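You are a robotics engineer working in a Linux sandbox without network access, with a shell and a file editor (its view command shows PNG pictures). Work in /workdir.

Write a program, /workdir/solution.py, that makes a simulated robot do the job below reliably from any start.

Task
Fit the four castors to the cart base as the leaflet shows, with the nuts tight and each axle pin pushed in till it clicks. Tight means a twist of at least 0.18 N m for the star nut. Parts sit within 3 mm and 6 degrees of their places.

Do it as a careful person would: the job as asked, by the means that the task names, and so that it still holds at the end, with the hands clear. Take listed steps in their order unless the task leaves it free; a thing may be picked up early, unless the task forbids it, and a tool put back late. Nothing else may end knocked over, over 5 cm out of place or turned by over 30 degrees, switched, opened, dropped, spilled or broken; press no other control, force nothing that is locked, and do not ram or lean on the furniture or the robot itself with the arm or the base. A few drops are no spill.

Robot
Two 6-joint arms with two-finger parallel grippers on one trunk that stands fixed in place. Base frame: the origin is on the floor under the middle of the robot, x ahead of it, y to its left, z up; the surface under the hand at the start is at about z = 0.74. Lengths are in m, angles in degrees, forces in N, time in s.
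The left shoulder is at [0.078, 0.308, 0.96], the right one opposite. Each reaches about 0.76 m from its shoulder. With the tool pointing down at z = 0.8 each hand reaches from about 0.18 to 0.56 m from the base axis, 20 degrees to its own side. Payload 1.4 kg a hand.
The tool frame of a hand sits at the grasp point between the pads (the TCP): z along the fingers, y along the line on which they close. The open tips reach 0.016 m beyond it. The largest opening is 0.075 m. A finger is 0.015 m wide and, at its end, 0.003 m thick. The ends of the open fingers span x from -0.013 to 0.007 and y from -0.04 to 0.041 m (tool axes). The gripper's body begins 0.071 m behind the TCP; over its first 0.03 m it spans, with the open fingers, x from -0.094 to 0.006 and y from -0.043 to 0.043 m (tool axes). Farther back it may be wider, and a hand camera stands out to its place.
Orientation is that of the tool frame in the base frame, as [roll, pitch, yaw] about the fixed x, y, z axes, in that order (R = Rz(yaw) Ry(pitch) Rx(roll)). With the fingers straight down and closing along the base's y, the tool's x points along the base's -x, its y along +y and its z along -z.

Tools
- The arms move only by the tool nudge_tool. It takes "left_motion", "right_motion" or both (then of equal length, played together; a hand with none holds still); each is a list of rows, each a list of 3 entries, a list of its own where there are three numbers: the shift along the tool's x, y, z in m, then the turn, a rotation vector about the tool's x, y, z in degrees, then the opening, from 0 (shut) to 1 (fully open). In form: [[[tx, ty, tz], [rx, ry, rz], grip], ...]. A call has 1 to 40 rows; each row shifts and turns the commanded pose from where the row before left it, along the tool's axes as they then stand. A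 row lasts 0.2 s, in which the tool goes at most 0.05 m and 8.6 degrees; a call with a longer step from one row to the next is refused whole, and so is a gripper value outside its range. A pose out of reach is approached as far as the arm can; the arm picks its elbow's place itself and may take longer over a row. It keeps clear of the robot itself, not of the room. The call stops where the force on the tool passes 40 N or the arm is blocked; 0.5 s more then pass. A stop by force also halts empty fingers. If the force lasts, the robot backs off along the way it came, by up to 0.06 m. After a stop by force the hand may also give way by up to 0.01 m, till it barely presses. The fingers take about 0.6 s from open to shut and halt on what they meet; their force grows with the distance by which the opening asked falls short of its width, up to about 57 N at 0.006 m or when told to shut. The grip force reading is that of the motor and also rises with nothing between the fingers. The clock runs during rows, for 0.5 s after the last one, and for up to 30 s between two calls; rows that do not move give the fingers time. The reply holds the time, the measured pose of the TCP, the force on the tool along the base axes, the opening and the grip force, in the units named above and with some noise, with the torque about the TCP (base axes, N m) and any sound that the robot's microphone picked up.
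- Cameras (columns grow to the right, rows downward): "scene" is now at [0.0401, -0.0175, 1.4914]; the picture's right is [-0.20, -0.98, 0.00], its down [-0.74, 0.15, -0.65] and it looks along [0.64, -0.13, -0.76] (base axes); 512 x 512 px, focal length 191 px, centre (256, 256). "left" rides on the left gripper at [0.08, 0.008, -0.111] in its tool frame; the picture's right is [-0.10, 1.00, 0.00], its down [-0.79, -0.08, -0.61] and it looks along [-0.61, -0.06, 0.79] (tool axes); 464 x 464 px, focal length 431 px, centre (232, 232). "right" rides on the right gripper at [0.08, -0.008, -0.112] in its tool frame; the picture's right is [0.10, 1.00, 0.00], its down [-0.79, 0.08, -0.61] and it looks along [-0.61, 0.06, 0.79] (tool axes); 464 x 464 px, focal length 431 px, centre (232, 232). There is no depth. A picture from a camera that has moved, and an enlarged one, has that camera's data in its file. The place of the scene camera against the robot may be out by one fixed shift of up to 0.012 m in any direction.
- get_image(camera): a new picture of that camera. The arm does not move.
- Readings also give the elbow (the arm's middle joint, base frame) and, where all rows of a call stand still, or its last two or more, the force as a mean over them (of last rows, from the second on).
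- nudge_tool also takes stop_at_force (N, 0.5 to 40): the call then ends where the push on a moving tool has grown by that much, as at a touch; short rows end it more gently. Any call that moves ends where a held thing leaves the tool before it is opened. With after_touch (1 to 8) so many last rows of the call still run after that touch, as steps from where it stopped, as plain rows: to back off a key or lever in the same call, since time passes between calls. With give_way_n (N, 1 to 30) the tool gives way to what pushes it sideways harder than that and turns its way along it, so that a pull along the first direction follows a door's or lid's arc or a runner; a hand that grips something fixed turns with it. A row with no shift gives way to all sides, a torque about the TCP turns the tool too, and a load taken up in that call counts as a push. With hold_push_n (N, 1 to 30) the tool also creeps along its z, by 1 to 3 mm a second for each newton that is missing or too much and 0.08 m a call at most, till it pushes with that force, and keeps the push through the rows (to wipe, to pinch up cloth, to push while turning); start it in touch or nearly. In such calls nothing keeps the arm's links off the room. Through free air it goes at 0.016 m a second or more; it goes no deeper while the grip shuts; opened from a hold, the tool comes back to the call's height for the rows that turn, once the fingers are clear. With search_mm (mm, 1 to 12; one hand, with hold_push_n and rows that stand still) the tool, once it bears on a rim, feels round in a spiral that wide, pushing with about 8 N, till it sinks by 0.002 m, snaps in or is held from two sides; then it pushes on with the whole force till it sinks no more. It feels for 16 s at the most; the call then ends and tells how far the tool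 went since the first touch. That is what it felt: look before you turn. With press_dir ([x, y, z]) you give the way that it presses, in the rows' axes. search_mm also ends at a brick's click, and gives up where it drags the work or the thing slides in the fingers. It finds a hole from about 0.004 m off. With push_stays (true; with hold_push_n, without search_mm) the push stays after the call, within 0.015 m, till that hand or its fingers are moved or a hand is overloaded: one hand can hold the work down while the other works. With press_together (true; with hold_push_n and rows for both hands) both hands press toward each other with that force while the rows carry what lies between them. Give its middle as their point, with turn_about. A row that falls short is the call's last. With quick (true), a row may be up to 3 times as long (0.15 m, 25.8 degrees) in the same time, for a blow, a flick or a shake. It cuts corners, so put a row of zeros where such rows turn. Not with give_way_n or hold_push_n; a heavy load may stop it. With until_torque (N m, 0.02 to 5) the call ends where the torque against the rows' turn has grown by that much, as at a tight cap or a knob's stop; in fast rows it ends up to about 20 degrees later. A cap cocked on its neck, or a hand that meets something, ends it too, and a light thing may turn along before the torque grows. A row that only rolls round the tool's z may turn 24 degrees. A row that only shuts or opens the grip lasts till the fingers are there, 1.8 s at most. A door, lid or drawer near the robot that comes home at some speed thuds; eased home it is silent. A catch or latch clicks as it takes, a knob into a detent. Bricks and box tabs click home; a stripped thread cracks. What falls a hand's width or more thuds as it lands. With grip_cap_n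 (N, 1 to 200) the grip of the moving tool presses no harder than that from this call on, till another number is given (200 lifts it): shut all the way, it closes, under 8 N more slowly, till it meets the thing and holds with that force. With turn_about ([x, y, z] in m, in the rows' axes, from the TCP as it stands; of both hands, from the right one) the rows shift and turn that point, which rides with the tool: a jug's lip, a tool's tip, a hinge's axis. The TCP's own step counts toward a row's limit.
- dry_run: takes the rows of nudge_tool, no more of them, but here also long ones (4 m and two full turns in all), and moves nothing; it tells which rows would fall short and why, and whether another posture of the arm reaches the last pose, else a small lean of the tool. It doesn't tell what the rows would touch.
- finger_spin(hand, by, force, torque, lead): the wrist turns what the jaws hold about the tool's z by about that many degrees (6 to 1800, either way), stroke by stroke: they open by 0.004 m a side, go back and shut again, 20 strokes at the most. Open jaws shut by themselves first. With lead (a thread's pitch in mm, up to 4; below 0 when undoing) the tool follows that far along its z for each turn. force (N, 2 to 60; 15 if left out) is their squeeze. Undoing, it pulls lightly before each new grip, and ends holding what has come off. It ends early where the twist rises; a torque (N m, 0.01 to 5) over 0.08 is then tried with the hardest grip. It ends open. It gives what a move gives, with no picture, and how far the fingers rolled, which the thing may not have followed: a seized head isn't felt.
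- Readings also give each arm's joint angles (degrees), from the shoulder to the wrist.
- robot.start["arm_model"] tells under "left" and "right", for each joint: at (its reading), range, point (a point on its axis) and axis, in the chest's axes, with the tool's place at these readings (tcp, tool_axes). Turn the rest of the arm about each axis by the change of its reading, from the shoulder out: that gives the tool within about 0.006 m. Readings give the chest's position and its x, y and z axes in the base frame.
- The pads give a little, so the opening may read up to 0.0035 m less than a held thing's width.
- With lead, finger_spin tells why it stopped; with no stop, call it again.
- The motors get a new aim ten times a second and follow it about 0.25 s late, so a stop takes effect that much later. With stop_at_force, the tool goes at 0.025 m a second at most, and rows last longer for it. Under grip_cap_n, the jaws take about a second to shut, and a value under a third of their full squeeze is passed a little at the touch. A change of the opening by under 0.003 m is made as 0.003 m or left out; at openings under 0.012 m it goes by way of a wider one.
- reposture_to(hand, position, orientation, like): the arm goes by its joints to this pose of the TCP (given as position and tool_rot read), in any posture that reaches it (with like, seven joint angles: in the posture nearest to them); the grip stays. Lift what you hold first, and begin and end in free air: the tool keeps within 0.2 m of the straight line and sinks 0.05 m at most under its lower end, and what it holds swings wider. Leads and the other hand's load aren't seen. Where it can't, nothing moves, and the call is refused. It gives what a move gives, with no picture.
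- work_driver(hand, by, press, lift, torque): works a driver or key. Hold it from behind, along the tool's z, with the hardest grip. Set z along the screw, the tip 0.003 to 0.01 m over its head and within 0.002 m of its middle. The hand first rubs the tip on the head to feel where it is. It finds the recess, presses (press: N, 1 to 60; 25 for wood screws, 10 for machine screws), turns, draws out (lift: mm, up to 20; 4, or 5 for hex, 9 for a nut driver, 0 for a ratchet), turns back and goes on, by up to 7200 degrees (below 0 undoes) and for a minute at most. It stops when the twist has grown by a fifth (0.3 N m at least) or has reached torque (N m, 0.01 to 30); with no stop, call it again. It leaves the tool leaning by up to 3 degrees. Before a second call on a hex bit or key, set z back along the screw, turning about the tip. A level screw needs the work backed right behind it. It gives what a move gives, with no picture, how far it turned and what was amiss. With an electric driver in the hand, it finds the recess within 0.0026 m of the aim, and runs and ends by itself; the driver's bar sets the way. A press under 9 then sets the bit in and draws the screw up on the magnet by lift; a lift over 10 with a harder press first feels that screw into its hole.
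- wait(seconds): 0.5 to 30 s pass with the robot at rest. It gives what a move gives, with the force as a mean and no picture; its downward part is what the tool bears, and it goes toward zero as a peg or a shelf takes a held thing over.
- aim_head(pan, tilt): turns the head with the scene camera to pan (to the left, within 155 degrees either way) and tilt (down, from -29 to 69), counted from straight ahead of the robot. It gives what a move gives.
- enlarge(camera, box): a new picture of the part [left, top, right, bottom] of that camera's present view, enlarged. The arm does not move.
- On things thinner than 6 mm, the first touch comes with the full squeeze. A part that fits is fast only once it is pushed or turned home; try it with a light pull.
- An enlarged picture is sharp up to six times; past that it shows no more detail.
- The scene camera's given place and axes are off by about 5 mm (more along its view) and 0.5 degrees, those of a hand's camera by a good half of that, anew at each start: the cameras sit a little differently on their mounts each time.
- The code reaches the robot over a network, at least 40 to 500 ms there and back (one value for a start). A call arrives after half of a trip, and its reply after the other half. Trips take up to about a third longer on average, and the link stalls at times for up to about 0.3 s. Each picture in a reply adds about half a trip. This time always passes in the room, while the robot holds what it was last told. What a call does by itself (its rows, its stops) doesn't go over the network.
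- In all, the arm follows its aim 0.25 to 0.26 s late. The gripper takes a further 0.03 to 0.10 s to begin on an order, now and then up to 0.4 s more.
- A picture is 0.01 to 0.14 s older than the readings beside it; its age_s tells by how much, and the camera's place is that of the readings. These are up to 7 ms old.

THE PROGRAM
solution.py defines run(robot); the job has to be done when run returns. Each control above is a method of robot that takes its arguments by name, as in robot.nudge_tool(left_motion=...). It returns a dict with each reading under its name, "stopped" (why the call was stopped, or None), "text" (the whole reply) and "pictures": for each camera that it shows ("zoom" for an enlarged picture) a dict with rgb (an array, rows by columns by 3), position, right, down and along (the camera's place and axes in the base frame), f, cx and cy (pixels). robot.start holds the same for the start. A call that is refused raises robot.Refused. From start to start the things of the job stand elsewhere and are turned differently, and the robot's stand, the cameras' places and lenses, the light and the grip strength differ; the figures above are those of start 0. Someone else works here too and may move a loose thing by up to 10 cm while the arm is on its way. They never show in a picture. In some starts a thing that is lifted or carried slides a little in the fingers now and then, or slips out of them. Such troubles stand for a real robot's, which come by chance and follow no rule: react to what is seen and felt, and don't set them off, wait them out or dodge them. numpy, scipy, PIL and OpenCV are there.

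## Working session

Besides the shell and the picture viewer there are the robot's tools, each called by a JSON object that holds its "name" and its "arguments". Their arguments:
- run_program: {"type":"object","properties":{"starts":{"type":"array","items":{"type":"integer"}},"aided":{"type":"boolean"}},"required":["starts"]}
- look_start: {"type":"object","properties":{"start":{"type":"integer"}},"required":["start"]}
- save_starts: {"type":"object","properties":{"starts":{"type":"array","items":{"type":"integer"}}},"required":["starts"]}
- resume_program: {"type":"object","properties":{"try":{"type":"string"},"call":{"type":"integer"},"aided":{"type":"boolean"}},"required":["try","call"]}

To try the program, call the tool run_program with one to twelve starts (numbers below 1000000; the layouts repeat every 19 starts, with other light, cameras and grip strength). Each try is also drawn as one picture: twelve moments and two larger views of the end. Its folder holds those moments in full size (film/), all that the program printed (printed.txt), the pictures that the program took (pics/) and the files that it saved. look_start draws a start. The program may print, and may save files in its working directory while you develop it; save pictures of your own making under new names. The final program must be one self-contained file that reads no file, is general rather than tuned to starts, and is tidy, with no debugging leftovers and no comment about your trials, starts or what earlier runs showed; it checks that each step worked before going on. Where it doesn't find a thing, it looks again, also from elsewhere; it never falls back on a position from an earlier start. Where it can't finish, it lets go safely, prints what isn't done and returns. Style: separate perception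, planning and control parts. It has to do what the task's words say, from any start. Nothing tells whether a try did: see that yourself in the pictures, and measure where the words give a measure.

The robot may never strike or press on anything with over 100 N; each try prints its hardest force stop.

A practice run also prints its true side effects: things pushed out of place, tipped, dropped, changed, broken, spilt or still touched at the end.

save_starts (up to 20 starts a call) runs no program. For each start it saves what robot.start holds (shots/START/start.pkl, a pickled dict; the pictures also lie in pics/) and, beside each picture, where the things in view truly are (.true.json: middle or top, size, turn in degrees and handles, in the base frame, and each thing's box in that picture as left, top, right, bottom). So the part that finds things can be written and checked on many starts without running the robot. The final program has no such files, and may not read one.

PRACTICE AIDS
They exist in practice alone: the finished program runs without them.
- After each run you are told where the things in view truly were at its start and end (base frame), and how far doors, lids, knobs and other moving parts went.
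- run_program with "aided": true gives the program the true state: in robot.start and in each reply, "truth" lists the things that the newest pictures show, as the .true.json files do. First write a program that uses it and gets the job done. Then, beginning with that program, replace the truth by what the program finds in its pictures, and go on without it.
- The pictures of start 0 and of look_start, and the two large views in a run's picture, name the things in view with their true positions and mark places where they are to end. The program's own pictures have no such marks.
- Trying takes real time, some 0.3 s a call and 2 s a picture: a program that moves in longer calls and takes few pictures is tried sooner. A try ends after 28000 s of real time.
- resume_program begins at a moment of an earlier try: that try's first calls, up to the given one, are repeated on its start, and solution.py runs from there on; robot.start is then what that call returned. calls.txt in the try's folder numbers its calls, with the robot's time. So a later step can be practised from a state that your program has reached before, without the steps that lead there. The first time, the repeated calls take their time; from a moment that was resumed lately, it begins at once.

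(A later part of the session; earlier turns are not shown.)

```bash
cd /workdir && cat src/p4_world.py
```

```text
# ---------------------------------------------------------------- perception: the workplace

TABLE_Z = .74
LEAFLET_X, LEAFLET_HALF = .205, .25   # the leaflet stands behind the middle of the board
WALL = .6                              # the room may end this far beside it
UPRIGHT = np.eye(3)
RESTS = dict(   # the usual ways a thing lies: its turn from upright, the period and the step of its heading
    base=[(UPRIGHT, 180, 4)],
    pad=[(UPRIGHT, 180, 7.5)],
    fork=[(UPRIGHT, 360, 7.5)],
    wheel=[(UPRIGHT, 180, 12)],
    pin=[(UPRIGHT, 360, 15)],
    nut=[(UPRIGHT, 60, 15), (turn("x", 53 * DEG), 360, 20)])
FALLEN = dict(
    base=[], pad=[],
    fork=[(turn("x", 91 * DEG), 360, 10), (turn("x", -96 * DEG), 360, 10), (turn("y", -147 * DEG), 360, 10)],
    wheel=[(turn("x", 90 * DEG), 1, 1), (turn("x", 70 * DEG), 360, 30), (turn("x", 30 * DEG), 360, 20)],
    pin=[(turn("y", -90 * DEG), 1, 1)],
    nut=[(turn("x", 180 * DEG), 60, 15), (turn("x", 90 * DEG), 360, 20)])
TOPS = dict(board=(BOARD_HALF, 0), base=(BASE_HALF, BASE_TOP), pad=(np.array([52, 25]) * MM, PAD_THICK * MM),
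            fork=(np.array([52, 18]) * MM, PLATE_THICK * MM), rest=(np.array([20, 7]) * MM, 7 * MM))
ALL_RESTS = {kind: RESTS[kind] + FALLEN[kind] for kind in RESTS}
CLEAR = dict(board=.25, base=.3, pad=.35, fork=.3, wheel=.35, pin=.35, nut=.35, finger=.3)   # least score of a true fit
SURE = .52                                                                                     # score beyond doubt


class Trouble(Exception):
    """A step that did not work."""


def read_pose(reply, hand):
    return pose(Rotation.from_euler("xyz", reply[hand + "_tool_rot"], degrees=True).as_matrix(), reply[hand + "_position"])


class World:
    """Finds the kit with the head camera and keeps track of it with the hand cameras."""

    def __init__(self, robot, chains):
        self.robot, self.belief = robot, Belief()
        self.board, self.base = Frame(self.belief, "board"), Frame(self.belief, "base")
        self.parts = [Frame(self.belief, kind) for kind in ("pad", "fork", "wheel", "pin", "nut") for _ in range(4)]
        self.sites = leaflet_sites(self.base)
        self.holders, self.mirages, self.head, self.wide = [], [], None, None
        self.tools, self.cameras, self.fingers = {}, {}, {}
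        self.preview = View(robot.start["pictures"][HANDS[0]], Frame(self.belief), near=True)
        for hand, chain in chains.items():
            read = read_pose(robot.start, hand)
            tool = self.tools[hand] = Tool(self.belief, chain, read)
            mount = inv(read) @ camera_pose(robot.start["pictures"][hand])
            self.cameras[hand] = Frame(self.belief).put(tool.T @ mount, tool, spread(2.3, .3))
            self.fingers[hand] = [Frame(self.belief, "finger", finger_shape(side)).put(tool.T, tool, spread(.1, 0))
                                  for side in (1, -1)]

    # -- what lies where

    def held(self, hand):
        return next((t for t in self.parts if t.parent is self.tools[hand] and not t.lost), None)

    def standing(self):
        return [t for t in [self.board, self.base] + self.parts if not t.lost and not isinstance(t.parent, Tool)]

    def loose(self):
        return [t for t in self.parts if not t.lost and t.parent is self.board]

    def fitted(self, *kinds):
        return [site.part for site in self.sites if site.part and site.kind in (kinds or STEPS)]

    def support(self, points):
        """Height of the flat top under each point."""
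        if self.board.lost:
            return np.full(np.shape(points)[:-1], TABLE_Z)
        height = self.board.T[2, 3] - BOARD_THICK
        tops = [self.board] + [h for h in self.holders if h.kind in TOPS]
        for thing in tops if self.base.lost else tops + [self.base] + self.fitted("pad", "fork"):
            (half, top), T = TOPS[thing.kind], thing.T
            over = (np.abs((points - T[:3, 3]) @ T[:3, :2]) < half).all(-1)
            height = np.maximum(height, over * (T[2, 3] + top))
        return height

    def lying(self, kind, R, point, floor=None):
        """The pose of a thing with these axes whose middle is over the point and which touches what is under it."""
        shape = SHAPES[kind]
        floor = self.support(point) if floor is None else floor
        T = pose(R, point - R @ shape.centre)
        T[..., 2, 3] = floor - (R[..., 2, :] @ shape.corners.T).min(-1)
        return T

    def is_level(self, thing, T):
        """Whether a thing at T lies squarely on what is under it."""
        axis = "xyz".index(SYMMETRY[thing.kind][1] or "z")
        lowest = apply(T, thing.shape.corners)[:, 2].min() - self.support(apply(T, thing.shape.centre))
        return abs(lowest) < 1.5 * MM and abs(wrap(np.arccos(np.clip(T[2, axis], -1, 1)), 90 * DEG)) < 1.5 * DEG

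    def lay(self, thing, T, mm=3., deg=5., propped=False):
        """Believes that a loose thing lies at T, with its height and tilt in doubt unless it lies level."""
        if thing is self.board:
            return thing.put(T, None, spread((20, 20, 1), (.05, .05, 2)))
        height, tilt = (3, 7) if thing is not self.base and (propped or not self.is_level(thing, T)) else (.3, .3)
        return thing.put(T, self.board, spread((mm, mm, height), (tilt, tilt, deg)))

    def lose(self, part):
        """Gives a part up for lost, remembering where it was last."""
        self.lay(part, part.T).lost = True

    def vacant(self, thing, T):
        """Whether a thing could lie at T: not in another part, on the leaflet or where none turned out to be."""
        middle, size = apply(T, thing.shape.centre), np.ptp(thing.shape.corners, axis=0)
        if thing is self.board:
            return True
        x, y, _ = apply(inv(self.board.T), middle)
        if x > LEAFLET_X and abs(y) < LEAFLET_HALF or not (-.215 < x < .34 and abs(y) < WALL):
            return False
        if sum(kind == thing.kind and np.linalg.norm((middle - point)[:2]) < .015 for kind, point in self.mirages) > 1:
            return False
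        for other in self.standing():
            apart = np.linalg.norm((other.middle - middle)[:2])
            if other in self.parts and other is not thing and apart < .08:
                depth = max(solid.depth(apply(inv(other.T), middle)[None])[0] for solid in other.shape.solids)
                if depth > -.35 * size.min() or other.kind == thing.kind and apart < .8 * size[:2].min():
                    return False
        return True

    def share_in_sight(self, hand, T, thing):
        """How much of a thing's outline the hand's camera would see with the tool at T."""
        self.preview.camera.anchor = T @ self.cameras[hand].local
        seen = Fit(self.preview, [thing], self.standing() + self.holders).edges().get(thing, ())
        return len(seen) / len(self.preview.edges(thing.shape, thing.T, clip=False))

    # -- finding things in a picture

    def search(self, view, kind, centres, span, rests=None, lift=0., ways=RESTS):
        """Likely poses of a thing within the span of the given points, each with its score and the view."""
        shape, found = SHAPES[kind], []
        for centre in centres:
            floor = self.support(centre) + lift
            reach = span * view.f / np.linalg.norm(centre - view.camera.T[:3, 3])
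            for R in rests or [turn("z", a * DEG) @ R for R, period, step in ways[kind] for a in np.arange(0, period, step)]:
                T = self.lying(kind, R, centre, floor)
                middle = apply(T, shape.centre)
                for score, slid in view.slide(view.edges(shape, T, clip=False), reach, 60, 2):
                    found.append((score, R, view.pixels(middle) + slid, middle[2], floor - lift))
        found.sort(key=lambda f: -f[0])
        guesses = []
        for score, R, uv, z, floor in found[:150]:
            floor_there = self.support(view.on_plane(uv, z))
            point = view.on_plane(uv, z + floor_there - floor)
            guesses.append((score, view, self.lying(kind, R, point, floor_there + lift)))
        return guesses

    def try_fit(self, view, thing, blockers, span=0):
        """The score and the refined pose of one thing, leaving the belief as it is."""
        fit = Fit(view, [thing], blockers)
        found = fit.edges() if span else None
        if found:
            fit.jump(found, span)
        fit.refine((6, 4, 3, 2))
        score, T = fit.scores.get(thing, 0) * min(1, fit.counts.get(thing, 0) / 20), thing.T
        fit.undo()
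        return score, T

    def weigh(self, view, thing, T, blockers, propped=False):
        """The score and the refined pose of a guess at where a lost thing lies."""
        score, T = self.try_fit(view, self.lay(thing, T, propped=propped), blockers, 0 if thing in self.parts else 12)
        thing.lost = True
        if thing.kind == "nut":
            black = view.darkness(thing.shape.solids[0], T, [b for b in blockers if b in self.parts])
            score *= min(1, .7 + black if view.near else .3 + 1.2 * black)
        return score - .04 * propped, T

    def adopt(self, things, guesses, blockers=(), leeway=.1, tries=4):
        """Gives things of one kind the best of the guessed poses that hold up; those left over are lost.

        A pose counts for less the farther it is from where one of them was last, beyond the leeway."""
        probe, spots = things[0], []
        apart = .6 * np.sort(np.ptp(probe.shape.corners, axis=0))[1]
        last = {thing: thing.T for thing in things if thing.parent}

        def away(T, thing):
            return np.linalg.norm((apply(T, probe.shape.centre) - apply(last.get(thing, T), probe.shape.centre))[:2])

        def merit(trial):
            distance = min(away(trial[-1], thing) for thing in things)
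            return trial[0] - .1 * (distance > apart) - .1 * (distance > .13)

        for thing in things:
            thing.lost = True
        blockers = self.standing() + list(blockers)
        for _, view, T in sorted(guesses, key=merit, reverse=True):
            middle = apply(T, probe.shape.centre)
            spot = next((s for s in spots if np.linalg.norm(middle - s[0]) < apart), None)
            if (len(spot[2]) < tries if spot else len(spots) < len(things) + 6) and self.vacant(probe, T):
                if not spot:
                    spots.append((middle, view, []))
                (spot or spots[-1])[2].append(self.weigh(view, probe, T, blockers))
        spots.sort(key=lambda s: -max(map(merit, s[2])))
        for _, view, tried in spots[:len(things) + 2] if probe in self.parts else []:
            score, T = max(tried, key=merit)
            if .2 < score < SURE + .1:
                closer = self.search(view, probe.kind, [apply(T, probe.shape.centre)], apart, ways=ALL_RESTS)
                tried += [self.weigh(view, probe, U, blockers) for _, _, U in closer[:30]]
                tried += [self.weigh(view, probe, U, blockers, True) for _, U in sorted(tried, key=merit)[-5:]]
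        waiting = list(things)
        for score, T in sorted((t for spot in spots for t in spot[2]), key=merit, reverse=True):
            if waiting and min(score, merit((score, T)) + leeway) > CLEAR[probe.kind] + .05 and self.vacant(waiting[0], T):
                thing = min(waiting, key=lambda t: away(T, t))
                self.lay(thing, T).score = score
                waiting.remove(thing)
        if probe in waiting:
            probe.put(last.get(probe, np.eye(4)), self.board if probe in last else None, 0).lost = True
        DEBUG("adopt", probe.kind, len(things), len(waiting), np.array([max(t[0] for t in s[2]) for s in spots]))

    def confirm(self, view, things, blockers):
        """Fits things to a picture, leaving out those that are not where they were thought to be."""
        scores = {}
        for _ in range(3):
            fit = Fit(view, things, blockers)
            found = fit.edges()
            if found and fit.doubt(found) > 2:
                fit.jump(found, 12 + 3 * fit.doubt(found))
            fit.refine()
            scores.update({t: s for t, s in fit.scores.items() if fit.counts[t] > 12})
            amiss = [t for t in fit.scores if fit.scores[t] < CLEAR[t.kind]]
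            if not any(fit.counts[t] > 12 for t in amiss):
                fit.keep()
                break
            things = [t for t in fit.scores if t not in amiss]
            fit.undo()
        return scores

    # -- the head camera

    def zoom(self, point, half):
        """An enlarged head-camera picture of the surroundings of a point."""
        u, v = self.wide.pixels(point)
        w = int(half * self.wide.f / np.linalg.norm(point - self.head.T[:3, 3]))
        u, v = (int(np.clip(c, w, n - w)) for c, n in zip((u, v), self.wide.limit))
        return View(self.robot.enlarge(camera="scene", box=[u - w, v - w, u + w, v + w])["pictures"]["zoom"], self.head)

    def grid(self, xs, ys):
        return [apply(self.board.T, (x, y, 0)) for x in xs for y in ys]

    def find_board(self):
        self.robot.aim_head(pan=0, tilt=56)
        picture = self.robot.get_image(camera="scene")["pictures"]["scene"]
        self.head = Frame(self.belief).put(camera_pose(picture), None, spread(8, .5))
        self.wide = View(picture, self.head)
        view = self.zoom(np.array([.5, 0, TABLE_Z]), .6)
        centres = [np.array([x, y, TABLE_Z]) for x in np.arange(.42, .63, .04) for y in np.arange(-.2, .21, .08)]
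        headings = [turn("z", a * DEG) for a in np.arange(-12, 12.1, 2)]
        self.adopt([self.board], self.search(view, "board", centres, .05, headings))
        if self.board.lost:
            raise Trouble("the kit's board is not in sight")
        self.confirm(view, [self.board], [])

    def find_base(self):
        view, before = self.zoom(self.board.middle, .36), self.base.T
        self.adopt([self.base], self.search(view, "base", self.grid((-.1, -.03, .04), (-.08, 0, .08)), .05))
        if self.base.lost:
            raise Trouble("the cart base is not in sight")
        self.lay(self.base, nearest_like("base", self.base.T, before))

    def scan(self, view, kind, ways, lift=0.):
        """Likely poses of a thing anywhere in a picture."""
        places = (np.arange(4) + .5) / 4
        centres = [view.on_plane(view.limit * (u, v), self.board.T[2, 3]) for u in places for v in places]
        span = .14 * view.limit[0] * np.linalg.norm(centres[0] - view.camera.T[:3, 3]) / view.f
        return self.search(view, kind, centres, span, lift=lift, ways=ways)

    def check(self, views):
        """Fits all that stands to the head camera's pictures; gives the best score of each thing."""
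        scores = {}
        for view in views:
            for thing, score in self.confirm(view, self.standing(), self.standing() + self.holders).items():
                scores[thing] = max(score, scores.get(thing, 0))
        return scores

    def survey(self):
        """Checks every thing with the head camera and looks for those that are lost; gives their scores."""
        first = not self.holders
        if self.board.lost:
            self.find_board()
        views = [self.zoom(middle, .23) for middle in self.grid([-.005], (.42, .14, -.14, -.42))]
        for _ in range(2):
            if self.base.lost:
                self.find_base()
            for thing, score in self.check(views).items():
                thing.lost = thing.parent is self.board and score < CLEAR[thing.kind] + .05
            if not self.base.lost:
                break
        for ways in (RESTS, ALL_RESTS):
            for kind in ("pad", "fork", "wheel", "pin", "nut"):
                lost = [t for t in self.parts if t.kind == kind and t.lost]
                if lost:
                    lift = .007 * (first and kind == "pin")
                    guesses = [g for view in views for g in self.scan(view, kind, ways if first else ALL_RESTS, lift)]
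                    guesses += [(1, view, t.T) for t in lost for view in views if t.parent and view.inside(view.pixels(t.middle), 25)]
                    self.adopt(lost, guesses)
            self.mirages = self.mirages if all(not t.lost for t in self.parts) else []
        scores = self.check(views)
        if first:
            self.add_holders()
        return scores

    def add_holders(self):
        """Wheels come in cradles and pins on rests, which stay where they are."""
        for part in self.parts:
            if part.kind in ("wheel", "pin") and not part.lost:
                T = pose(turn("z", heading(part.T[:3, 0])), np.r_[part.T[:2, 3], self.board.T[2, 3]])
                self.holders.append(Frame(self.belief, "cradle" if part.kind == "wheel" else "rest").put(T, self.board, 0))
                if part.kind == "pin":
                    part.put(T @ shift(z=.014), self.board, spread((3, 3, .3), (1, 1, 4)))

    # -- the hand cameras

    def hand_view(self, hand, gap):
        picture = self.robot.get_image(camera=hand)["pictures"][hand]
        tool, camera = self.tools[hand], self.cameras[hand]
        tool.q = tool.chain.inverse(camera_pose(picture) @ inv(camera.anchor))
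        tool.drift()
        for finger, side in zip(self.fingers[hand], (1, -1)):
            finger.anchor = shift(y=side * gap / 2)
        return View(picture, camera, near=True)

    def follow_held(self, view, part, blockers):
        """Measures how a part sits in the fingers, where it may have slid or swung."""
        tool, before = part.parent, part.local
        loose = spread((2, .3, 2), (1.5, 4, 1.5))
        part.loosen(.15 * loose)
        score, _ = self.try_fit(view, part, blockers)
        if score < max(SURE, part.score - .08):
            tried = []
            for swing in (0, 8, -8, 18, -18, 30, -30, 45, -45):
                about = shift(z=.008) @ pose(turn("y", swing * DEG)) @ shift(z=-.008)
                tried.append(self.try_fit(view, part.put(tool.T @ about @ before, tool, 2 * loose), blockers, 40))
                if tried[-1][0] > max(SURE, part.score - .08):
                    break
            best, T = max(tried, key=lambda t: t[0])
            part.put(T if best > score + .03 else tool.T @ before, tool, loose)
        part.score = self.confirm(view, [part], blockers).get(part, 0)
        return part.score

    def follow_loose(self, view, part, blockers):
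        """Measures where a loose part lies, looking round for it if it is not where it was."""
        before, others = part.T, [b for b in blockers if b not in self.standing() and b is not part]
        if part.lost:
            self.adopt([part], self.scan(view, part.kind, ALL_RESTS), others, .05)
        else:
            part.loosen(spread((1.5, 1.5, .1), (0, 0, 2)))
            score, T = self.try_fit(view, part, blockers, 16)
            if score < SURE:
                centres = [part.middle + (x, y, 0) for x in (-.06, 0, .06) for y in (-.06, 0, .06)]
                guesses = [(1, view, T), (1, view, before)] + self.search(view, part.kind, centres, .04, ways=ALL_RESTS)
                self.adopt([part], guesses, others, 0)
        return 0 if part.lost else self.confirm(view, [part], blockers).get(part, 0)

    def follow_base(self, view, blockers):
        """Measures where the base lies with what is on it; it is lost if none of that is seen in its place."""
        self.base.loosen(spread((1.5, 1.5, .1), (0, 0, 1)))
        things = [self.base] + self.fitted()
        in_sight = sum(edges[:, 8].sum() for edges in Fit(view, things, blockers).edges().values()) > 60
        scores = self.confirm(view, things, blockers)
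        self.base.lost = in_sight and all(score < CLEAR[thing.kind] + .05 for thing, score in scores.items())
        return scores

    def follow_nut(self, view, nut, blockers):
        """Measures how high a nut stands on its stud, whichever way its lobes point."""
        sigma, T = spread((.3, .3, 1.5), (.7, .7, 8)), nut.T
        tried = [self.try_fit(view, nut.put(T @ pose(turn("z", a * DEG)), self.base, sigma), blockers) for a in (0, 15, 30, 45)]
        nut.put(max(tried, key=lambda t: t[0])[1], self.base, sigma)
        return self.confirm(view, [nut], blockers).get(nut, 0)

    def look(self, hand, gap, sought=None):
        """Updates the belief from a hand-camera picture; gives the score of each thing in sight."""
        view, held, scores = self.hand_view(hand, gap), self.held(hand), {}
        things = self.standing()
        blockers = things + self.holders + self.fingers[hand] + [held] * bool(held)
        if held:
            scores[held] = self.follow_held(view, held, blockers)
        else:
            self.confirm(view, self.fingers[hand], self.fingers[hand])
        for thing in things:
            if thing.parent is self.board:
                thing.loosen(spread((.1, .1, 0), (0, 0, .05)) * (3 if thing is self.base else 1))
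        apart = [self.base] + self.fitted() if sought is self.base else [sought]
        scores.update(self.confirm(view, [t for t in things if t not in apart], blockers))
        if sought is self.base:
            scores.update(self.follow_base(view, blockers))
        elif sought:
            scores[sought] = (self.follow_nut if sought in self.fitted() else self.follow_loose)(view, sought, blockers)
        SHOW(self, view, scores, blockers, sought or held)
        return scores
```

```bash
cd /workdir && cat src/p5_plan.py
```

```text
# ---------------------------------------------------------------- planning: room for the hand

def hand_points():
    """Points on the gripper in the tool's axes, and the side with which each moves as the fingers open."""
    points = []
    for z in (16, 14, 10, 6, 0, -7, -15, -24, -31, -38, -48, -71):
        front, back, inner, outer = (np.interp(-z, -FINGER[:, 0], column) for column in FINGER[:, 1:].T)
        for x in np.linspace(back, front, int((front - back) / (7 if z > -20 else 16)) + 2):
            points += [(x, side * y, z, side) for side in (1, -1) for y in (inner, outer)]
    body = np.r_[block((-94, -44, 6), (-45, 0, 45), (-71, -101)), block((-80, -10), (-35, 35), (-135, -170)),
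                 block((20, 35, 50, 65), (-8, 8), (-113,))]
    points = np.r_[points, np.c_[body, np.zeros(len(body))]]
    return points[:, :3] * MM, points[:, 3]


HAND_POINTS, HAND_SIDES = hand_points()
CAMERA_POINTS = block((-12, 0, 12), (-12, 12), (-24, -12, 0)) * MM   # the housing, in the camera's axes


class Terrain:
    """The height of whatever stands on the table."""
    CELL, ORIGIN, SIZE = 1.5 * MM, np.array([.1, -.8]), (560, 1070)

    def __init__(self, world, without=()):
        board = world.board.T
        self.heights, self.grown = np.full(self.SIZE, board[2, 3] - BOARD_THICK, np.float32), {}
        x, y = (self.ORIGIN[k] + self.CELL * np.arange(self.SIZE[k]) - board[k, 3] for k in (0, 1))
        self.heights[np.ix_(x > LEAFLET_X, np.abs(y) < LEAFLET_HALF)] += .3
        self.heights[:, np.abs(y) > WALL] += .3
        for thing in world.standing() + world.holders:
            for solid in thing.shape.solids if thing not in without else []:
                self.add(solid, thing.T)

    def cells(self, P):
        return np.clip(np.rint((P[..., :2] - self.ORIGIN) / self.CELL).astype(int), 0, np.array(self.SIZE) - 1)

    def add(self, solid, T):
        cells = self.cells(apply(T, solid.corners))
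        (i, j), (k, m) = cells.min(0), cells.max(0) + 1
        x, y = np.meshgrid(self.ORIGIN[0] + self.CELL * np.arange(i, k), self.ORIGIN[1] + self.CELL * np.arange(j, m), indexing="ij")
        top, bottom = np.full(x.shape, np.inf), np.full(x.shape, -np.inf)
        for a, b, c, d in solid.planes @ inv(T):
            z = -(a * x + b * y + d - .4 * self.CELL * np.hypot(a, b)) / (c if abs(c) > 1e-6 else 1e-6)
            top, bottom = (np.minimum(top, z), bottom) if c > -1e-6 else (top, np.maximum(bottom, z))
        patch = self.heights[i:k, j:m]
        patch[:] = np.where(top > bottom, np.maximum(patch, top), patch)

    def headroom(self, poses, points, margin):
        """For each pose, the least height of the points over anything within the margin beside them."""
        reach = int(round(margin / self.CELL))
        if reach not in self.grown:
            self.grown[reach] = cv2.dilate(self.heights, cv2.getStructuringElement(cv2.MORPH_ELLIPSE, (2 * reach + 1,) * 2))
        P = apply(poses, points)
        cells = self.cells(P)
        return (P[..., 2] - self.grown[reach][cells[..., 0], cells[..., 1]]).min(-1)


# ---------------------------------------------------------------- planning: grips

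UP = np.array([0, 0, 1.])


class Grip:
    """A way to hold a part: the tool's pose in the part's axes, with the width held and a cost."""

    def __init__(self, centre, across, reach, tilt, width, cost=0., leans=(), spare=16):
        y, centre = np.array(across, float), np.array(centre) * MM
        R = np.c_[np.cross(UP, y), y, -UP]
        outline = np.r_[FINGER[5::-1, [1, 0]], FINGER[:6, [2, 0]]] * MM
        side, depth = (outline @ turn("y", -tilt * DEG)[::2, ::2].T).T
        tip, level = depth.argmax(), depth.max() - reach * MM
        middle = (np.interp(level, depth[:tip + 1], side[:tip + 1]) + np.interp(-level, -depth[tip:], side[tip:])) / 2
        self.T = pose(R @ turn("y", -tilt * DEG), centre - R @ (middle, 0, level))
        self.width, self.cost, self.tilt, self.key = width * MM, cost, tilt, (width, tilt // 12)
        self.opening, self.gaps = min(width + spare, 74) * MM, (width + np.array([-4.5, 2 if width > 20 else .5])) * MM
        self.leant = [(np.eye(4), 0.)] + [(shift(*centre) @ pose(exp_rot(R[:, 0] * lean * side * DEG)) @ shift(*-centre), .5 + lean / 8)
                                          for lean in leans for side in (1, -1)]

    def holds(self, gap):
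        return self.gaps[0] < gap < self.gaps[1]

    def as_held(self, part):
        """This grip as it has turned out, with the part where it is seen in the fingers."""
        grip = copy(self)
        grip.T, grip.cost = inv(part.local), 0.
        return grip


GRIPS = dict(
    pad=[Grip((x, 0, 5), (0, 1, 0), 3.5, tilt, 50, abs(tilt - 10) / 30 + abs(x) / 60)
         for x in (0, -20, 20) for tilt in (-10, 0, 10, 20, 30, 40)],
    fork=[Grip((x, 0, 16), (0, -1, 0), 7, tilt, 28.2, abs(tilt) / 30, (8, 14, 20) if tilt <= 0 else (), 19)
          for x, tilt in ((9.5, -20), (9, -10), (6.5, 0), (4, 10))]
    + [Grip((25, -1.6, 35), (0, side, 0), 8, tilt, 31.4, 1.5 + abs(tilt - 15) / 30, (8, 14, 20))
       for side in (1, -1) for tilt in (0, 15, 30)],
    nut=[Grip((0, 0, 11), (0, 1, 0), 6.5, tilt, 26.5, abs(tilt) / 25, (8, 15)) for tilt in (-30, -15, 0, 15, 25, 35, 42, 50)],
    wheel=[Grip((0, 0, 0), (1, 0, 0), 9, tilt, 53.8, abs(tilt - 15) / 30) for tilt in (-45, -15, 0, 15, 25, 35, 45)],
    pin=[Grip((-7.3, 0, 0), (0, side, 0), 3.7, tilt, 14, abs(tilt - 10) / 30)
         for side in (1, -1) for tilt in (-40, -15, 0, 10, 20, 30, 40, 50)])
PINCHES = dict(   # where a part can be pinched however it lies: place, axis, width and the opening to come with
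    pad=[((0, 0, 4), 1, 50, 70), ((0, 0, 4), 2, 8, 36)],
    fork=[((25, -1.6, 35), 1, 31.4, 54), ((-30, 0, 2), 1, 36, 54), ((-30, 0, 2), 2, 3.8, 30)],
    nut=[((0, 0, 11), 1, 26.5, 42), ((0, 0, 8), 2, 16, 42)],
    wheel=[((0, 0, 0), 0, 53.8, 74), ((0, 0, 0), 1, 20, 60)],
    pin=[((-7, 0, 0), 1, 14, 32)])
PIN_PROUD, NUT_PROUD = 10 * MM, 6.4 * MM   # pins and nuts are let go this far from home, then squeezed in or run down
GATES = dict(   # how far from where it is let go a part first meets what it goes onto
    pad=STUD_TOP * MM - BASE_TOP, fork=(STUD_TOP - PAD_THICK) * MM - BASE_TOP, wheel=36 * MM,
    nut=(STUD_TOP - PAD_THICK - PLATE_THICK) * MM - BASE_TOP - NUT_PROUD, pin=PIN_SHAFT * MM - PIN_PROUD)
RUN_UP = 26 * MM                           # the joints' friction settles over this much of a straight approach
NUT_TURNS = [Grip((0, 0, 11), (0, 1, 0), 3.5, tilt, 26.5, abs(tilt - 15) / 15) for tilt in (0, 8, 15, 22, 30)]
SQUEEZES = [Grip(AXLE + (0, (CHEEK + PIN_HEAD + PIN_PROUD / MM - CATCH) / 2, 0), (0, side, 0), 7, tilt, 57, abs(tilt - 10) / 30)
            for side in (1, -1) for tilt in (-15, 0, 10, 20, 30, 40)]
PEG_GRIPS = {(x, y): [Grip((x * PEG[0], y * PEG[1], PEG_TOP - 5), (y, 0, 0), 4.5, tilt, 5.8, abs(tilt - 20) / 30)
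                      for tilt in (10, 20, 30)] for x in (1, -1) for y in (1, -1)}


def way_out(T):
    """The direction nearest to straight up in which open fingers leave what lies between them."""
    up = UP - T[..., 2, 1, None] * T[..., :3, 1]
    return up / np.linalg.norm(up, axis=-1, keepdims=True)


def backed(T, distance, direction=None):
    return pose(T[..., :3, :3], T[..., :3, 3] + distance * (way_out(T) if direction is None else np.asarray(direction)))


def way_in(site):
    """The direction from which a part comes to its site."""
    return -site.T[:3, 0] if site.kind == "pin" else UP


def release_pose(site):
    return backed(site.T, dict(pin=PIN_PROUD, nut=NUT_PROUD).get(site.kind, 0), way_in(site))


# ---------------------------------------------------------------- planning: which hand takes a part where

class Pick:
    """How a part is taken up: the hand, the grip, and the tool's pose in the part's axes before and after it closes."""

    def __init__(self, hand, grip, before, after):
        self.hand, self.grip, self.before, self.after = hand, grip, before, after


class Drop:
    """Where a held part goes next, with the tool's pose in its axes there; final if that is its site."""

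    def __init__(self, goal, tool, final=False):
        self.goal, self.tool, self.final = goal, tool, final

    def tool_pose(self, part, place):
        """The tool's pose at which the held part is at a place, as near to the planned pose as may be."""
        return nearest_like(part.kind, place, place @ self.tool @ part.local) @ inv(part.local)


class Planner:
    CARRY = 6.   # the cost of one more carry

    def __init__(self, world):
        self.world, self.failures = world, Counter()

    def cloud(self, hand, gap):
        """Points on a hand and its camera, in the tool's axes."""
        return np.r_[HAND_POINTS + np.outer(HAND_SIDES, (0, gap / 2, 0)), apply(self.world.cameras[hand].local, CAMERA_POINTS)]

    def strain(self, hand, poses, rise=.03):
        """How awkward tool poses are for an arm, there and a little higher; infinite if out of reach."""
        tool, total = self.world.tools[hand], 0
        for height, share in ((0, 1.), (rise, .5)):
            q = tool.chain.inverse(backed(poses, height, UP)) - tool.offset
            slack = tool.chain.slack(q) / DEG
            total = total + np.where(slack > 3 * share, share * (np.maximum(14 - slack, 0) / 8) ** 2, np.inf)
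        return total + (np.maximum(50 * DEG - q[..., 2], 0) / (30 * DEG)) ** 2 + (q[..., 4] / (45 * DEG)) ** 2

    def rate(self, hand, poses, gap, terrain):
        """The cost of having the tool at each of the poses, with the fingers open by the gap."""
        cost = np.full(poses.shape[:-2], np.inf)
        steep = (poses[..., 2, 2] < -.45) & (np.abs(poses[..., 2, 1]) < .8)
        cost[steep] = self.strain(hand, poses[steep]) + 2 * poses[steep][:, 2, 1] ** 2
        cloud = self.cloud(hand, gap)
        for margin, penalty in ((1.5 * MM, np.inf), (4.5 * MM, 1.5), (9 * MM, .5)):
            left = np.isfinite(cost)
            cost[left] += np.where(terrain.headroom(poses[left], cloud, margin) > .7 * MM, 0, penalty)
        return cost

    def options(self, kind, grips, hands, places, terrain, extra=lambda *_: 0):
        """For each hand, grip and pose of the part: the least cost, and the tool's pose in the part's axes."""
        likes = likenesses(kind, 72 if len(places) == 1 else 24)
        costs = np.zeros((len(hands), len(grips), len(places)))
        tools = np.zeros(costs.shape + (4, 4))
        for (h, hand), (g, grip) in product(enumerate(hands), enumerate(grips)):
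            poses = np.array(places)[:, None] @ likes @ grip.T
            cost = self.rate(hand, poses, grip.opening, terrain) + extra(hand, grip, poses)
            costs[h, g], tools[h, g] = cost.min(1) + grip.cost / 2, likes[cost.argmin(1)] @ grip.T
        return costs, tools

    def arrivals(self, site, grips, hands, terrain):
        def extra(hand, grip, poses):
            if site.kind == "pin":
                return self.rate(hand, backed(poses, GATES["pin"] + RUN_UP, way_in(site)), grip.width, terrain) / 3
            return np.where(poses[..., 2, 2] < -.8, 0, self.CARRY)

        return self.options(site.kind, grips, hands, [release_pose(site)], terrain, extra)

    def free_places(self, part, axes, terrain):
        """Poses with the given axes in which a part can be put down, on the base or on the board."""
        world = self.world
        spots = [apply(world.base.T, (x, y, 0)) for x, y in ((0, 0), (-.04, 0), (.04, 0), (0, .05), (0, -.05), (0, .1), (0, -.1))]
        spots += world.grid((-.13, -.07, 0), (-.39, -.35, .26, .36))
        places = np.concatenate([world.lying(part.kind, axes, spot) for spot in spots])
        places = places[np.ptp(world.support(apply(places, part.shape.corners[::2])), axis=1) < MM]
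        return places[terrain.headroom(places, part.shape.rows[::3, :3], 12 * MM) > -1.5 * MM]

    def onward(self, stops, site, terrain):
        """The cost of getting a part from each of the stopovers to a site."""
        between = self.options(site.kind, GRIPS[site.kind], HANDS, stops, terrain)[0]
        end = self.arrivals(site, GRIPS[site.kind], HANDS, terrain)[0]
        to_go = np.full(len(stops), np.inf)
        for _ in range(3):
            rest = np.minimum(end, (between + to_go).min(2, keepdims=True))
            to_go = self.CARRY + (between + rest).min((0, 1))
        return to_go

    def carries(self, part, site, grips, hands, terrain, so_far=0., direct=True):
        """For each hand, grip and place to leave a part, its site first: the cost to the site, the tool's pose; and the places."""
        places = [release_pose(site)]
        costs, tools = self.arrivals(site, grips, hands, terrain)
        costs = costs + so_far + (0 if direct else np.inf)
        if costs.min() > self.CARRY:
            period = dict(nut=15, pad=180, wheel=180).get(part.kind, 360)
            stops = list(self.free_places(part, turn("z", np.arange(0, period, 15) * DEG), terrain))
            if stops:
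                here, there = self.options(part.kind, grips, hands, stops, terrain)
                costs = np.concatenate([costs, so_far + here + self.onward(stops, site, terrain)], 2)
                places, tools = places + stops, np.concatenate([tools, there], 2)
        return costs, tools, places

    def pick(self, part, site, without=()):
        """How to take up a part for the cheapest way to a site; None if there is none."""
        terrain, grips, likes = Terrain(self.world, [part, *without]), GRIPS[part.kind], likenesses(part.kind, 72)
        costs, picks = np.zeros((len(HANDS), len(grips), 1)), {}
        for (h, hand), (g, grip) in product(enumerate(HANDS), enumerate(grips)):
            tools = np.array([likes @ lean @ grip.T for lean, _ in grip.leant])
            cost = self.rate(hand, part.T @ tools, grip.opening, terrain) + [[extra] for _, extra in grip.leant]
            at = np.unravel_index(cost.argmin(), cost.shape)
            costs[h, g] = cost[at] + grip.cost / 2 + self.failures[part, grip.key]
            picks[h, g] = Pick(hand, grip, tools[at], likes[at[1]] @ grip.T)
        if costs.min() < 2 * self.CARRY:
            total = self.carries(part, site, grips, HANDS, terrain, costs)[0]
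            if np.isfinite(total.min()):
                h, g, n = np.unravel_index(total.argmin(), total.shape)
                DEBUG("pick", part.kind, part.middle, site.corner, "start %.1f total %.1f" % (costs[h, g, 0], total.min()), HANDS[h], "grip", g, grips[g].tilt, n)
                return picks[h, g]

    def grab(self, part, without=()):
        """How to take up a part anyhow, so that it can be laid down better; None if it is out of reach."""
        terrain, best = Terrain(self.world, without), (np.inf, None)
        spins = pose(turn("z", np.arange(72) * 5 * DEG))
        for (centre, axis, width, opening), tilt, reach, short in product(PINCHES[part.kind], range(-30, 55, 6), (4, 6.5), (0, 4)):
            grip = Grip((-short, 0, 0), (0, 1, 0), reach, tilt, width, 0, (7, 14), opening - width)
            about, axes = shift(*apply(part.T, np.array(centre) * MM)), (part.T @ likenesses(part.kind, 72))[:, :3, axis]
            poses = np.array([about @ spins @ lean @ grip.T for lean, _ in grip.leant])
            along = poses[..., :3, 1] @ axes.T
            askew = np.arccos(np.abs(along).max(-1).clip(max=1)) / DEG
            for hand in HANDS:
                cost = np.full(askew.shape, np.inf)
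                cost[askew < 32] = self.rate(hand, poses[askew < 32], grip.opening, terrain)
                cost += (askew / 12) ** 2 + abs(tilt - 10) / 15 + short / 4 + (6.5 - reach) / 3 + self.failures[part, grip.key]
                at = np.unravel_index(cost.argmin(), cost.shape)
                if cost[at] < best[0]:
                    k = np.abs(along[at]).argmax()
                    squared = about @ pose(exp_rot(np.cross(axes[k] * np.sign(along[at][k]), poses[at][:3, 1]))) @ inv(about) @ part.T
                    grip.gaps = np.array([.6 * width, opening - 6]) * MM
                    best = cost[at], Pick(hand, grip, inv(part.T) @ poses[at], inv(squared) @ poses[at]), askew[at], at[0], reach, short
        DEBUG("grab", part.kind, part.middle, "%.1f" % best[0], best[1] and (best[1].hand, best[1].grip.tilt, best[1].grip.width), np.array(best[2:]))
        return best[1]

    def drop(self, part, site, hand, grip, direct):
        """The next place of a held part on its cheapest way to a site; None if there is none."""
        costs, tools, places = self.carries(part, site, [grip.as_held(part)], [hand], Terrain(self.world), direct=direct)
        n = costs.argmin()
        DEBUG("drop", part.kind, "%.1f" % costs.min(), n, places[n][:2, 3])
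        return Drop(places[n], tools[0, 0, n], n == 0) if np.isfinite(costs.min()) else None

    def unload(self, part, hand, grip):
        """A free place for a held part, in a pose in which it stays put and is as near upright as may be."""
        terrain, likes = Terrain(self.world), likenesses(part.kind, 72)[:, :3, :3]
        tools = hanging(np.arange(0, 360, 30)[:, None] * DEG, np.arange(-48, 55, 6) * DEG).reshape(-1, 3, 3)
        places = self.free_places(part, tools @ part.local[:3, :3], terrain)
        stable = [R for R, _, _ in ALL_RESTS[part.kind] if part.kind != "wheel" or R[2, 1] in (0, 1)]
        off = [np.arccos((places[:, 2, :3] @ (R @ likes)[:, 2].T).max(1).clip(-1, 1)) / DEG for R in stable]
        cost = self.rate(hand, places @ inv(part.local), grip.opening, terrain) + np.min(off, 0) / 4 + off[0] / 30
        if not np.isfinite(cost).any():
            raise Trouble("there is no place to put the %s down" % part.kind)
        DEBUG("unload %.1f" % cost.min(), places[cost.argmin()][:3, 3], np.array(off)[:, cost.argmin()])
        return Drop(places[cost.argmin()], inv(part.local))

    def blocker(self, part):
        """How to take up a loose neighbour without which a part could be taken: the neighbour and the pick, or None."""
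        loose = [p for p in self.world.loose() if p is not part and np.linalg.norm(p.middle - part.middle) < .22]
        loose.sort(key=lambda p: np.linalg.norm(p.middle - part.middle))
        for group in [g for count in (1, 2) for g in combinations(loose[:4], count)] + [loose]:
            if self.grab(part, group):
                return next(((p, pick) for p in sorted(group, key=lambda p: p.middle[0]) for pick in [self.grab(p)] if pick), None)

    def arc(self, site):
        """The hand and grip that turn a nut best, and the nut's first and last heading in a clockwise stroke."""
        terrain, best = Terrain(self.world, [site.part]), (np.inf,)
        angles = -np.arange(72) * 10 * DEG
        for hand, grip in product(HANDS, NUT_TURNS):
            poses = site.T @ pose(turn("z", angles)) @ grip.T
            cost = np.maximum(*(self.rate(hand, backed(poses, up, UP), grip.opening, terrain) for up in (-2 * MM, NUT_PROUD)))
            for first, steps in product(range(36), range(4, 19)):
                run = cost[first:first + steps + 3]
                total = 54 / steps + run.mean() + run.max() / 2 + grip.cost
                best = (total, hand, grip, angles[first], angles[first + steps]) if total < best[0] else best
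        if not np.isfinite(best[0]):
            raise Trouble("no hand can turn the nut")
        DEBUG("arc %.1f" % best[0], best[1], best[2].tilt, np.array(best[3:]) / DEG)
        return best[1:]

    def choose(self, frame, grips, hands=HANDS):
        """The best of the hands, and the best of the grips on a thing."""
        terrain, local = Terrain(self.world), np.array([grip.T for grip in grips])
        costs = np.array([self.rate(hand, frame.T @ local, grips[0].opening, terrain) + [grip.cost for grip in grips] for hand in hands])
        if not np.isfinite(costs.min()):
            raise Trouble("no hand reaches the %s" % frame.kind)
        h, g = np.unravel_index(costs.argmin(), costs.shape)
        return hands[h], grips[g]

    def base_handles(self):
        """A grip for each hand on the near peg at its side of the base."""
        base = self.world.base
        places = {corner: apply(base.T, np.r_[PEG * corner, 0] * MM) for corner in PEG_GRIPS}
        return dict(self.choose(base, PEG_GRIPS[min(places, key=lambda c: places[c][0] - side * places[c][1])], [hand])
                    for hand, side in zip(HANDS, (1, -1)))

    def sweep(self, part, gap):
        """How to rake a part nearer with the open fingertips: the hand, their pose behind it, and the way they go."""
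        world, best = self.world, (np.inf,)
        terrain, others = Terrain(world), Terrain(world, [part])
        middle = np.r_[part.middle[:2], max(world.support(part.middle), world.board.T[2, 3]) + 2 * MM]
        outline = part.shape.rows[::3, :3]
        for hand in HANDS:
            radial = heading(middle - world.tools[hand].chain.root)
            for aside in np.arange(-30, 31, 10) * DEG:
                outward = turn("z", radial + aside)[:, 0]
                free = others.headroom(backed(part.T, -np.arange(1, 16)[:, None] * .01, outward), outline, 3 * MM) > -2 * MM
                length = .01 * np.argmin(np.r_[free, False])
                tilts = np.arange(10, 53, 3)[:, None] * DEG
                R = hanging(radial + aside, tilts)
                beyond = np.arange(0, .08, .003)[:, None]
                poses = pose(R, middle + beyond * outward - R @ (FINGER[0, [1, 3, 0]] * MM))
                cost = self.rate(hand, poses, gap, terrain) + 3 * tilts + 20 * beyond[:, 0] + 2 * abs(aside) - 40 * min(length, .1)
                at = np.unravel_index(cost.argmin(), cost.shape)
                if length > .015 and cost[at] < best[0]:
                    best = cost[at], hand, poses[at], -outward * (length + .004)
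        if not np.isfinite(best[0]):
            return None
        return best[1:]

    def vantage(self, point, part=None, distances=(.18, .22, .26, .3, .34, .38)):
        """A hand, and a pose for it from which its camera has a clear view of a point or of a part there."""
        world, terrain, choices = self.world, Terrain(self.world), []
        for hand, aside, tilt in product(HANDS, (0, -25, 25, -50, 50), (-15, 0, 15, 28)):
            mount = world.cameras[hand].local
            R = hanging(heading(point - world.tools[hand].chain.root) + aside * DEG, tilt * DEG)
            sight = R @ mount[:3, :3] @ (0, -.2, 1)
            poses = pose(R, point - np.outer(distances, sight) - R @ mount[:3, 3])
            cost = self.rate(hand, backed(poses, -.02, UP), .07, terrain) + 20 * np.array(distances) + abs(aside) / 50 + abs(tilt) / 30
            choices.append((cost.min(), hand, poses[cost.argmin()]))
        choices = [c for c in sorted(choices, key=lambda c: c[0])[:10] if np.isfinite(c[0])]
        if not choices:
            raise Trouble("no hand can look there")
        return min(choices, key=lambda c: c[0] - (8 * world.share_in_sight(*c[1:], part) if part else 0))[1:]

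    def base_cost(self, T):
        """How hard the worst stud of a base at T is to reach with an upright tool, through a quarter turn."""
        studs = apply(T, block((STUD[0], -STUD[0]), (STUD[1], -STUD[1]), (STUD_TOP,)) * MM)
        poses = pose(hanging(np.arange(-180, 180, 15) * DEG)[None], studs[:, None])
        return np.min([np.sort(self.strain(hand, poses, .02), 1)[:, 2] for hand in HANDS], 0).clip(max=50).max()

    def base_goal(self):
        """A pose for the base from which the hands reach all four corners, with its near studs over the board."""
        world, base = self.world, self.world.base
        terrain = Terrain(world, [base] + [p for p in world.parts if p.parent is not world.board])
        now = inv(world.board.T) @ base.T
        rim, best = base.shape.rows[base.shape.rows[:, 2] < 2 * MM, :3], []
        for x in np.arange(STUD[0] * MM - BOARD_HALF[0] + .002, now[0, 3] + .02, .01):
            for y in now[1, 3] + np.arange(-.06, .061, .01):
                T = nearest_like("base", world.board.T @ shift(x, y), base.T)
                if terrain.headroom(T, rim, 14 * MM) > -2 * MM:
                    best.append((self.base_cost(T) + 15 * abs(y - now[1, 3]) + 5 * abs(x - now[0, 3]), T))
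        return min(best, key=lambda b: b[0])[1] if best else base.T

    def way(self, hand, goal, gap, clear=.018):
        """Tool poses from where a hand is to the goal, passing over everything with what it holds."""
        tool, held = self.world.tools[hand], self.world.held(hand)
        cloud = np.r_[self.cloud(hand, gap), apply(held.local, held.shape.rows[::2, :3])] if held else self.cloud(hand, gap)
        poses = tool.chain.between(tool.T, goal, np.linspace(0, 1, 41))
        needed = poses[:, 2, 3] + clear - np.maximum(Terrain(self.world).headroom(poses, cloud, .012), -.1)
        along = np.r_[0, np.cumsum(np.linalg.norm(np.diff(poses[:, :2, 3], axis=0), axis=1) + .002)]
        poses[:, 2, 3] = np.maximum(poses[:, 2, 3], (needed - .5 * np.abs(along - along[:, None])).max(1))
        return poses
```

```bash
cd /workdir && cat src/p6_arm.py
```

```text
# ---------------------------------------------------------------- control: one arm

def drive(motions, **options):
    """Plays the rows of one arm, or of both together; tells whether all of them ran."""
    robot, count = next((arm.robot, len(rows)) for arm, rows in motions.items())
    for first in range(0, count, 40):
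        reply = robot.nudge_tool(**{arm.hand + "_motion": rows[first:first + 40] for arm, rows in motions.items()}, **options)
        stopped = reply["stopped"] or "now the measured" in reply["text"] or "out of reach" in reply["text"]
        for arm in motions:
            arm.note(reply)
            arm.aim = arm.read if stopped else arm.aim
        HEARD(reply)
        if stopped:
            return False
    return True


class Arm:
    """Moves a tool to true poses, making up for the joints' offsets and friction."""
    FULL_GAP = .075
    STRIDE, TWIST = .035, 7.5 * DEG   # the most that one row moves

    def __init__(self, robot, hand, tool):
        self.robot, self.hand, self.tool, self.chain = robot, hand, tool, tool.chain
        self.note(robot.start)
        self.aim, self.opening = self.read, min(self.gap, self.FULL_GAP)
        self.grip, self.parked = None, False

    def note(self, reply):
        self.read, self.gap = read_pose(reply, self.hand), reply[self.hand + "_finger_gap"]
        self.twist, self.text = reply[self.hand + "_wrist_torque"][2], reply["text"]
        self.tool.q = self.chain.inverse(self.read)

    def joints(self, T):
        """The readings at which the tool is truly at T, or as near as the joints allow."""
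        low = self.chain.LOW + np.array([1, 1, 8, 1, 1, 1]) * DEG
        return np.clip(self.chain.inverse(T) - self.tool.offset, low, self.chain.HIGH - DEG)

    def rows(self, poses, openings=None):
        self.parked, rows = False, []
        for T, opening in zip(poses, [self.opening] * len(poses) if openings is None else openings):
            step = inv(self.aim) @ T
            rows.append([step[:3, 3].tolist(), (log_rot(step[:3, :3]) / DEG).tolist(), float(opening / self.FULL_GAP)])
            self.aim, self.opening = T, opening
        return rows

    def play(self, poses, openings=None, **options):
        """Commands a pose for each row; tells whether all rows ran."""
        return drive({self: self.rows(poses, openings)}, **options)

    def paced(self, start, joints, stride):
        """Evenly timed poses along a path of joint angles."""
        joints = np.r_[start[None], np.reshape(joints, (-1, 6))]
        poses = self.chain.forward(joints)
        steps = np.array([difference(a, b) for a, b in zip(poses[1:], poses)])
        time = np.r_[0, np.cumsum(np.maximum(np.linalg.norm(steps[:, :3], axis=1) / stride,
                                             np.linalg.norm(steps[:, 3:], axis=1) / self.TWIST) + 1e-9)]
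        ticks = np.linspace(0, time[-1], int(time[-1]) + 2)[1:]
        return list(self.chain.forward(np.array([np.interp(ticks, time, column) for column in joints.T]).T))

    def follow(self, *stretches, stride=STRIDE, **options):
        """Goes along each run of true poses in turn, pausing for a row between them."""
        rows, at = [], self.chain.inverse(self.aim)
        for poses in stretches:
            joints = self.joints(poses)
            rows += rows[-1:] + self.paced(at, joints, stride)
            at = joints[-1]
        return self.play(rows, **options)

    def slide(self, T, stride=STRIDE):
        """Goes straight to a pose near by."""
        return self.follow(line(self.tool.T, T), stride=stride)

    def set_gap(self, gap, rows=4):
        return self.play([self.aim] * rows, [min(gap, self.FULL_GAP)] * rows)

    def nudge(self, change):
        """Changes the commanded joint angles by a little."""
        aim = self.chain.inverse(self.aim)
        return self.play(self.paced(aim, aim + change, .008))

    def short_of(self, goal, direction):
        return (self.tool.T[:3, 3] - goal[:3, 3]) @ direction

    def home_in(self, goal):
        for _ in range(4):
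            if np.linalg.norm(difference(self.tool.T, goal) / spread(2, 3)) > 1:
                self.nudge(.8 * (self.joints(goal) - self.tool.q))

    def swing(self, poses, pause=0, **options):
        """Goes along true poses, the first of which is where the tool is meant to be now, keeping the command's lead."""
        joints, aim = self.joints(poses), self.chain.inverse(self.aim)
        rows = self.paced(aim, joints[1:] + aim - joints[0], self.STRIDE)
        return self.play(rows + rows[-1:] * pause, **options)

    def glide(self, goal, direction, start, end, step=4 * MM, lag=5 * MM):
        """Closes in on a goal along a line, from one distance to another, in short steps that each correct the last.

        Every joint keeps moving one way, so its friction stays the same. It ends early where the tool is
        held back by the lag. Gives the distance that is left."""
        distances = np.linspace(start, end, max(1, round(abs(start - end) / step)) + 1)
        wanted = self.joints(backed(goal, distances[:, None], direction))
        stuck, held_back = np.zeros(6), max(0, self.short_of(goal, direction) - start)
        for k in range(1, len(distances)):
            before = self.tool.q
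            error, ahead = wanted[k - 1] - before, wanted[k] - wanted[k - 1]
            still = np.abs(ahead) < .08 * DEG
            ran = self.nudge(ahead + np.where(still, .7, max(.35, .8 / k)) * error + stuck * still * np.sign(error) * .08 * DEG)
            error = wanted[k] - self.tool.q
            stuck = (np.abs(self.tool.q - before) < .07 * DEG) & (np.abs(error) > .08 * DEG)
            left = self.short_of(goal, direction)
            DEBUG("  glide %.1f left %.1f" % (distances[k] / MM, left / MM), difference(self.tool.T, backed(goal, left, direction)) / spread(1, 1))
            if not ran or left - distances[k] > lag + held_back:
                break
        return self.short_of(goal, direction)

    def feed(self, goal, direction, lag, enough, feel):
        """Feeds a held part on to a goal, with the command about the lag ahead of it at the most.

        Where the part is held back it is steered to each of the sideways offsets in turn. Ends with the push taken off."""
        across = np.linalg.svd(direction[None])[2][1:]
        asked, offsets, aside = self.short_of(goal, direction), iter(feel), np.zeros(2)
        for _ in range(len(feel) + 30):
            left = self.short_of(goal, direction)
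            step = np.clip(min(asked, left + 2 * MM) - (left - lag), 0, 3 * MM)
            if left < enough and (left - asked > lag / 2 or left < -2 * MM):
                break
            held_back = step < MM
            aside, lag = (next(offsets, None), lag + .4 * MM) if held_back else (.7 * aside, lag)
            if aside is None:
                break
            level = backed(shift(*aside @ across) @ goal, left, direction)
            here, ahead = self.joints(np.array([level, backed(level, -step, direction)]))
            asked = min(asked, left + 2 * MM) - step
            if not self.nudge((.9 if held_back else .4) * (here - self.tool.q) + ahead - here):
                return
            DEBUG("  feed %.1f left %.1f" % (asked / MM, self.short_of(goal, direction) / MM), aside / MM, difference(self.tool.T, backed(goal, self.short_of(goal, direction), direction)) / spread(1, 1))
        here, back = self.joints(np.array([self.tool.T, backed(self.tool.T, self.short_of(goal, direction) - asked, direction)]))
        self.nudge(back - here)
```

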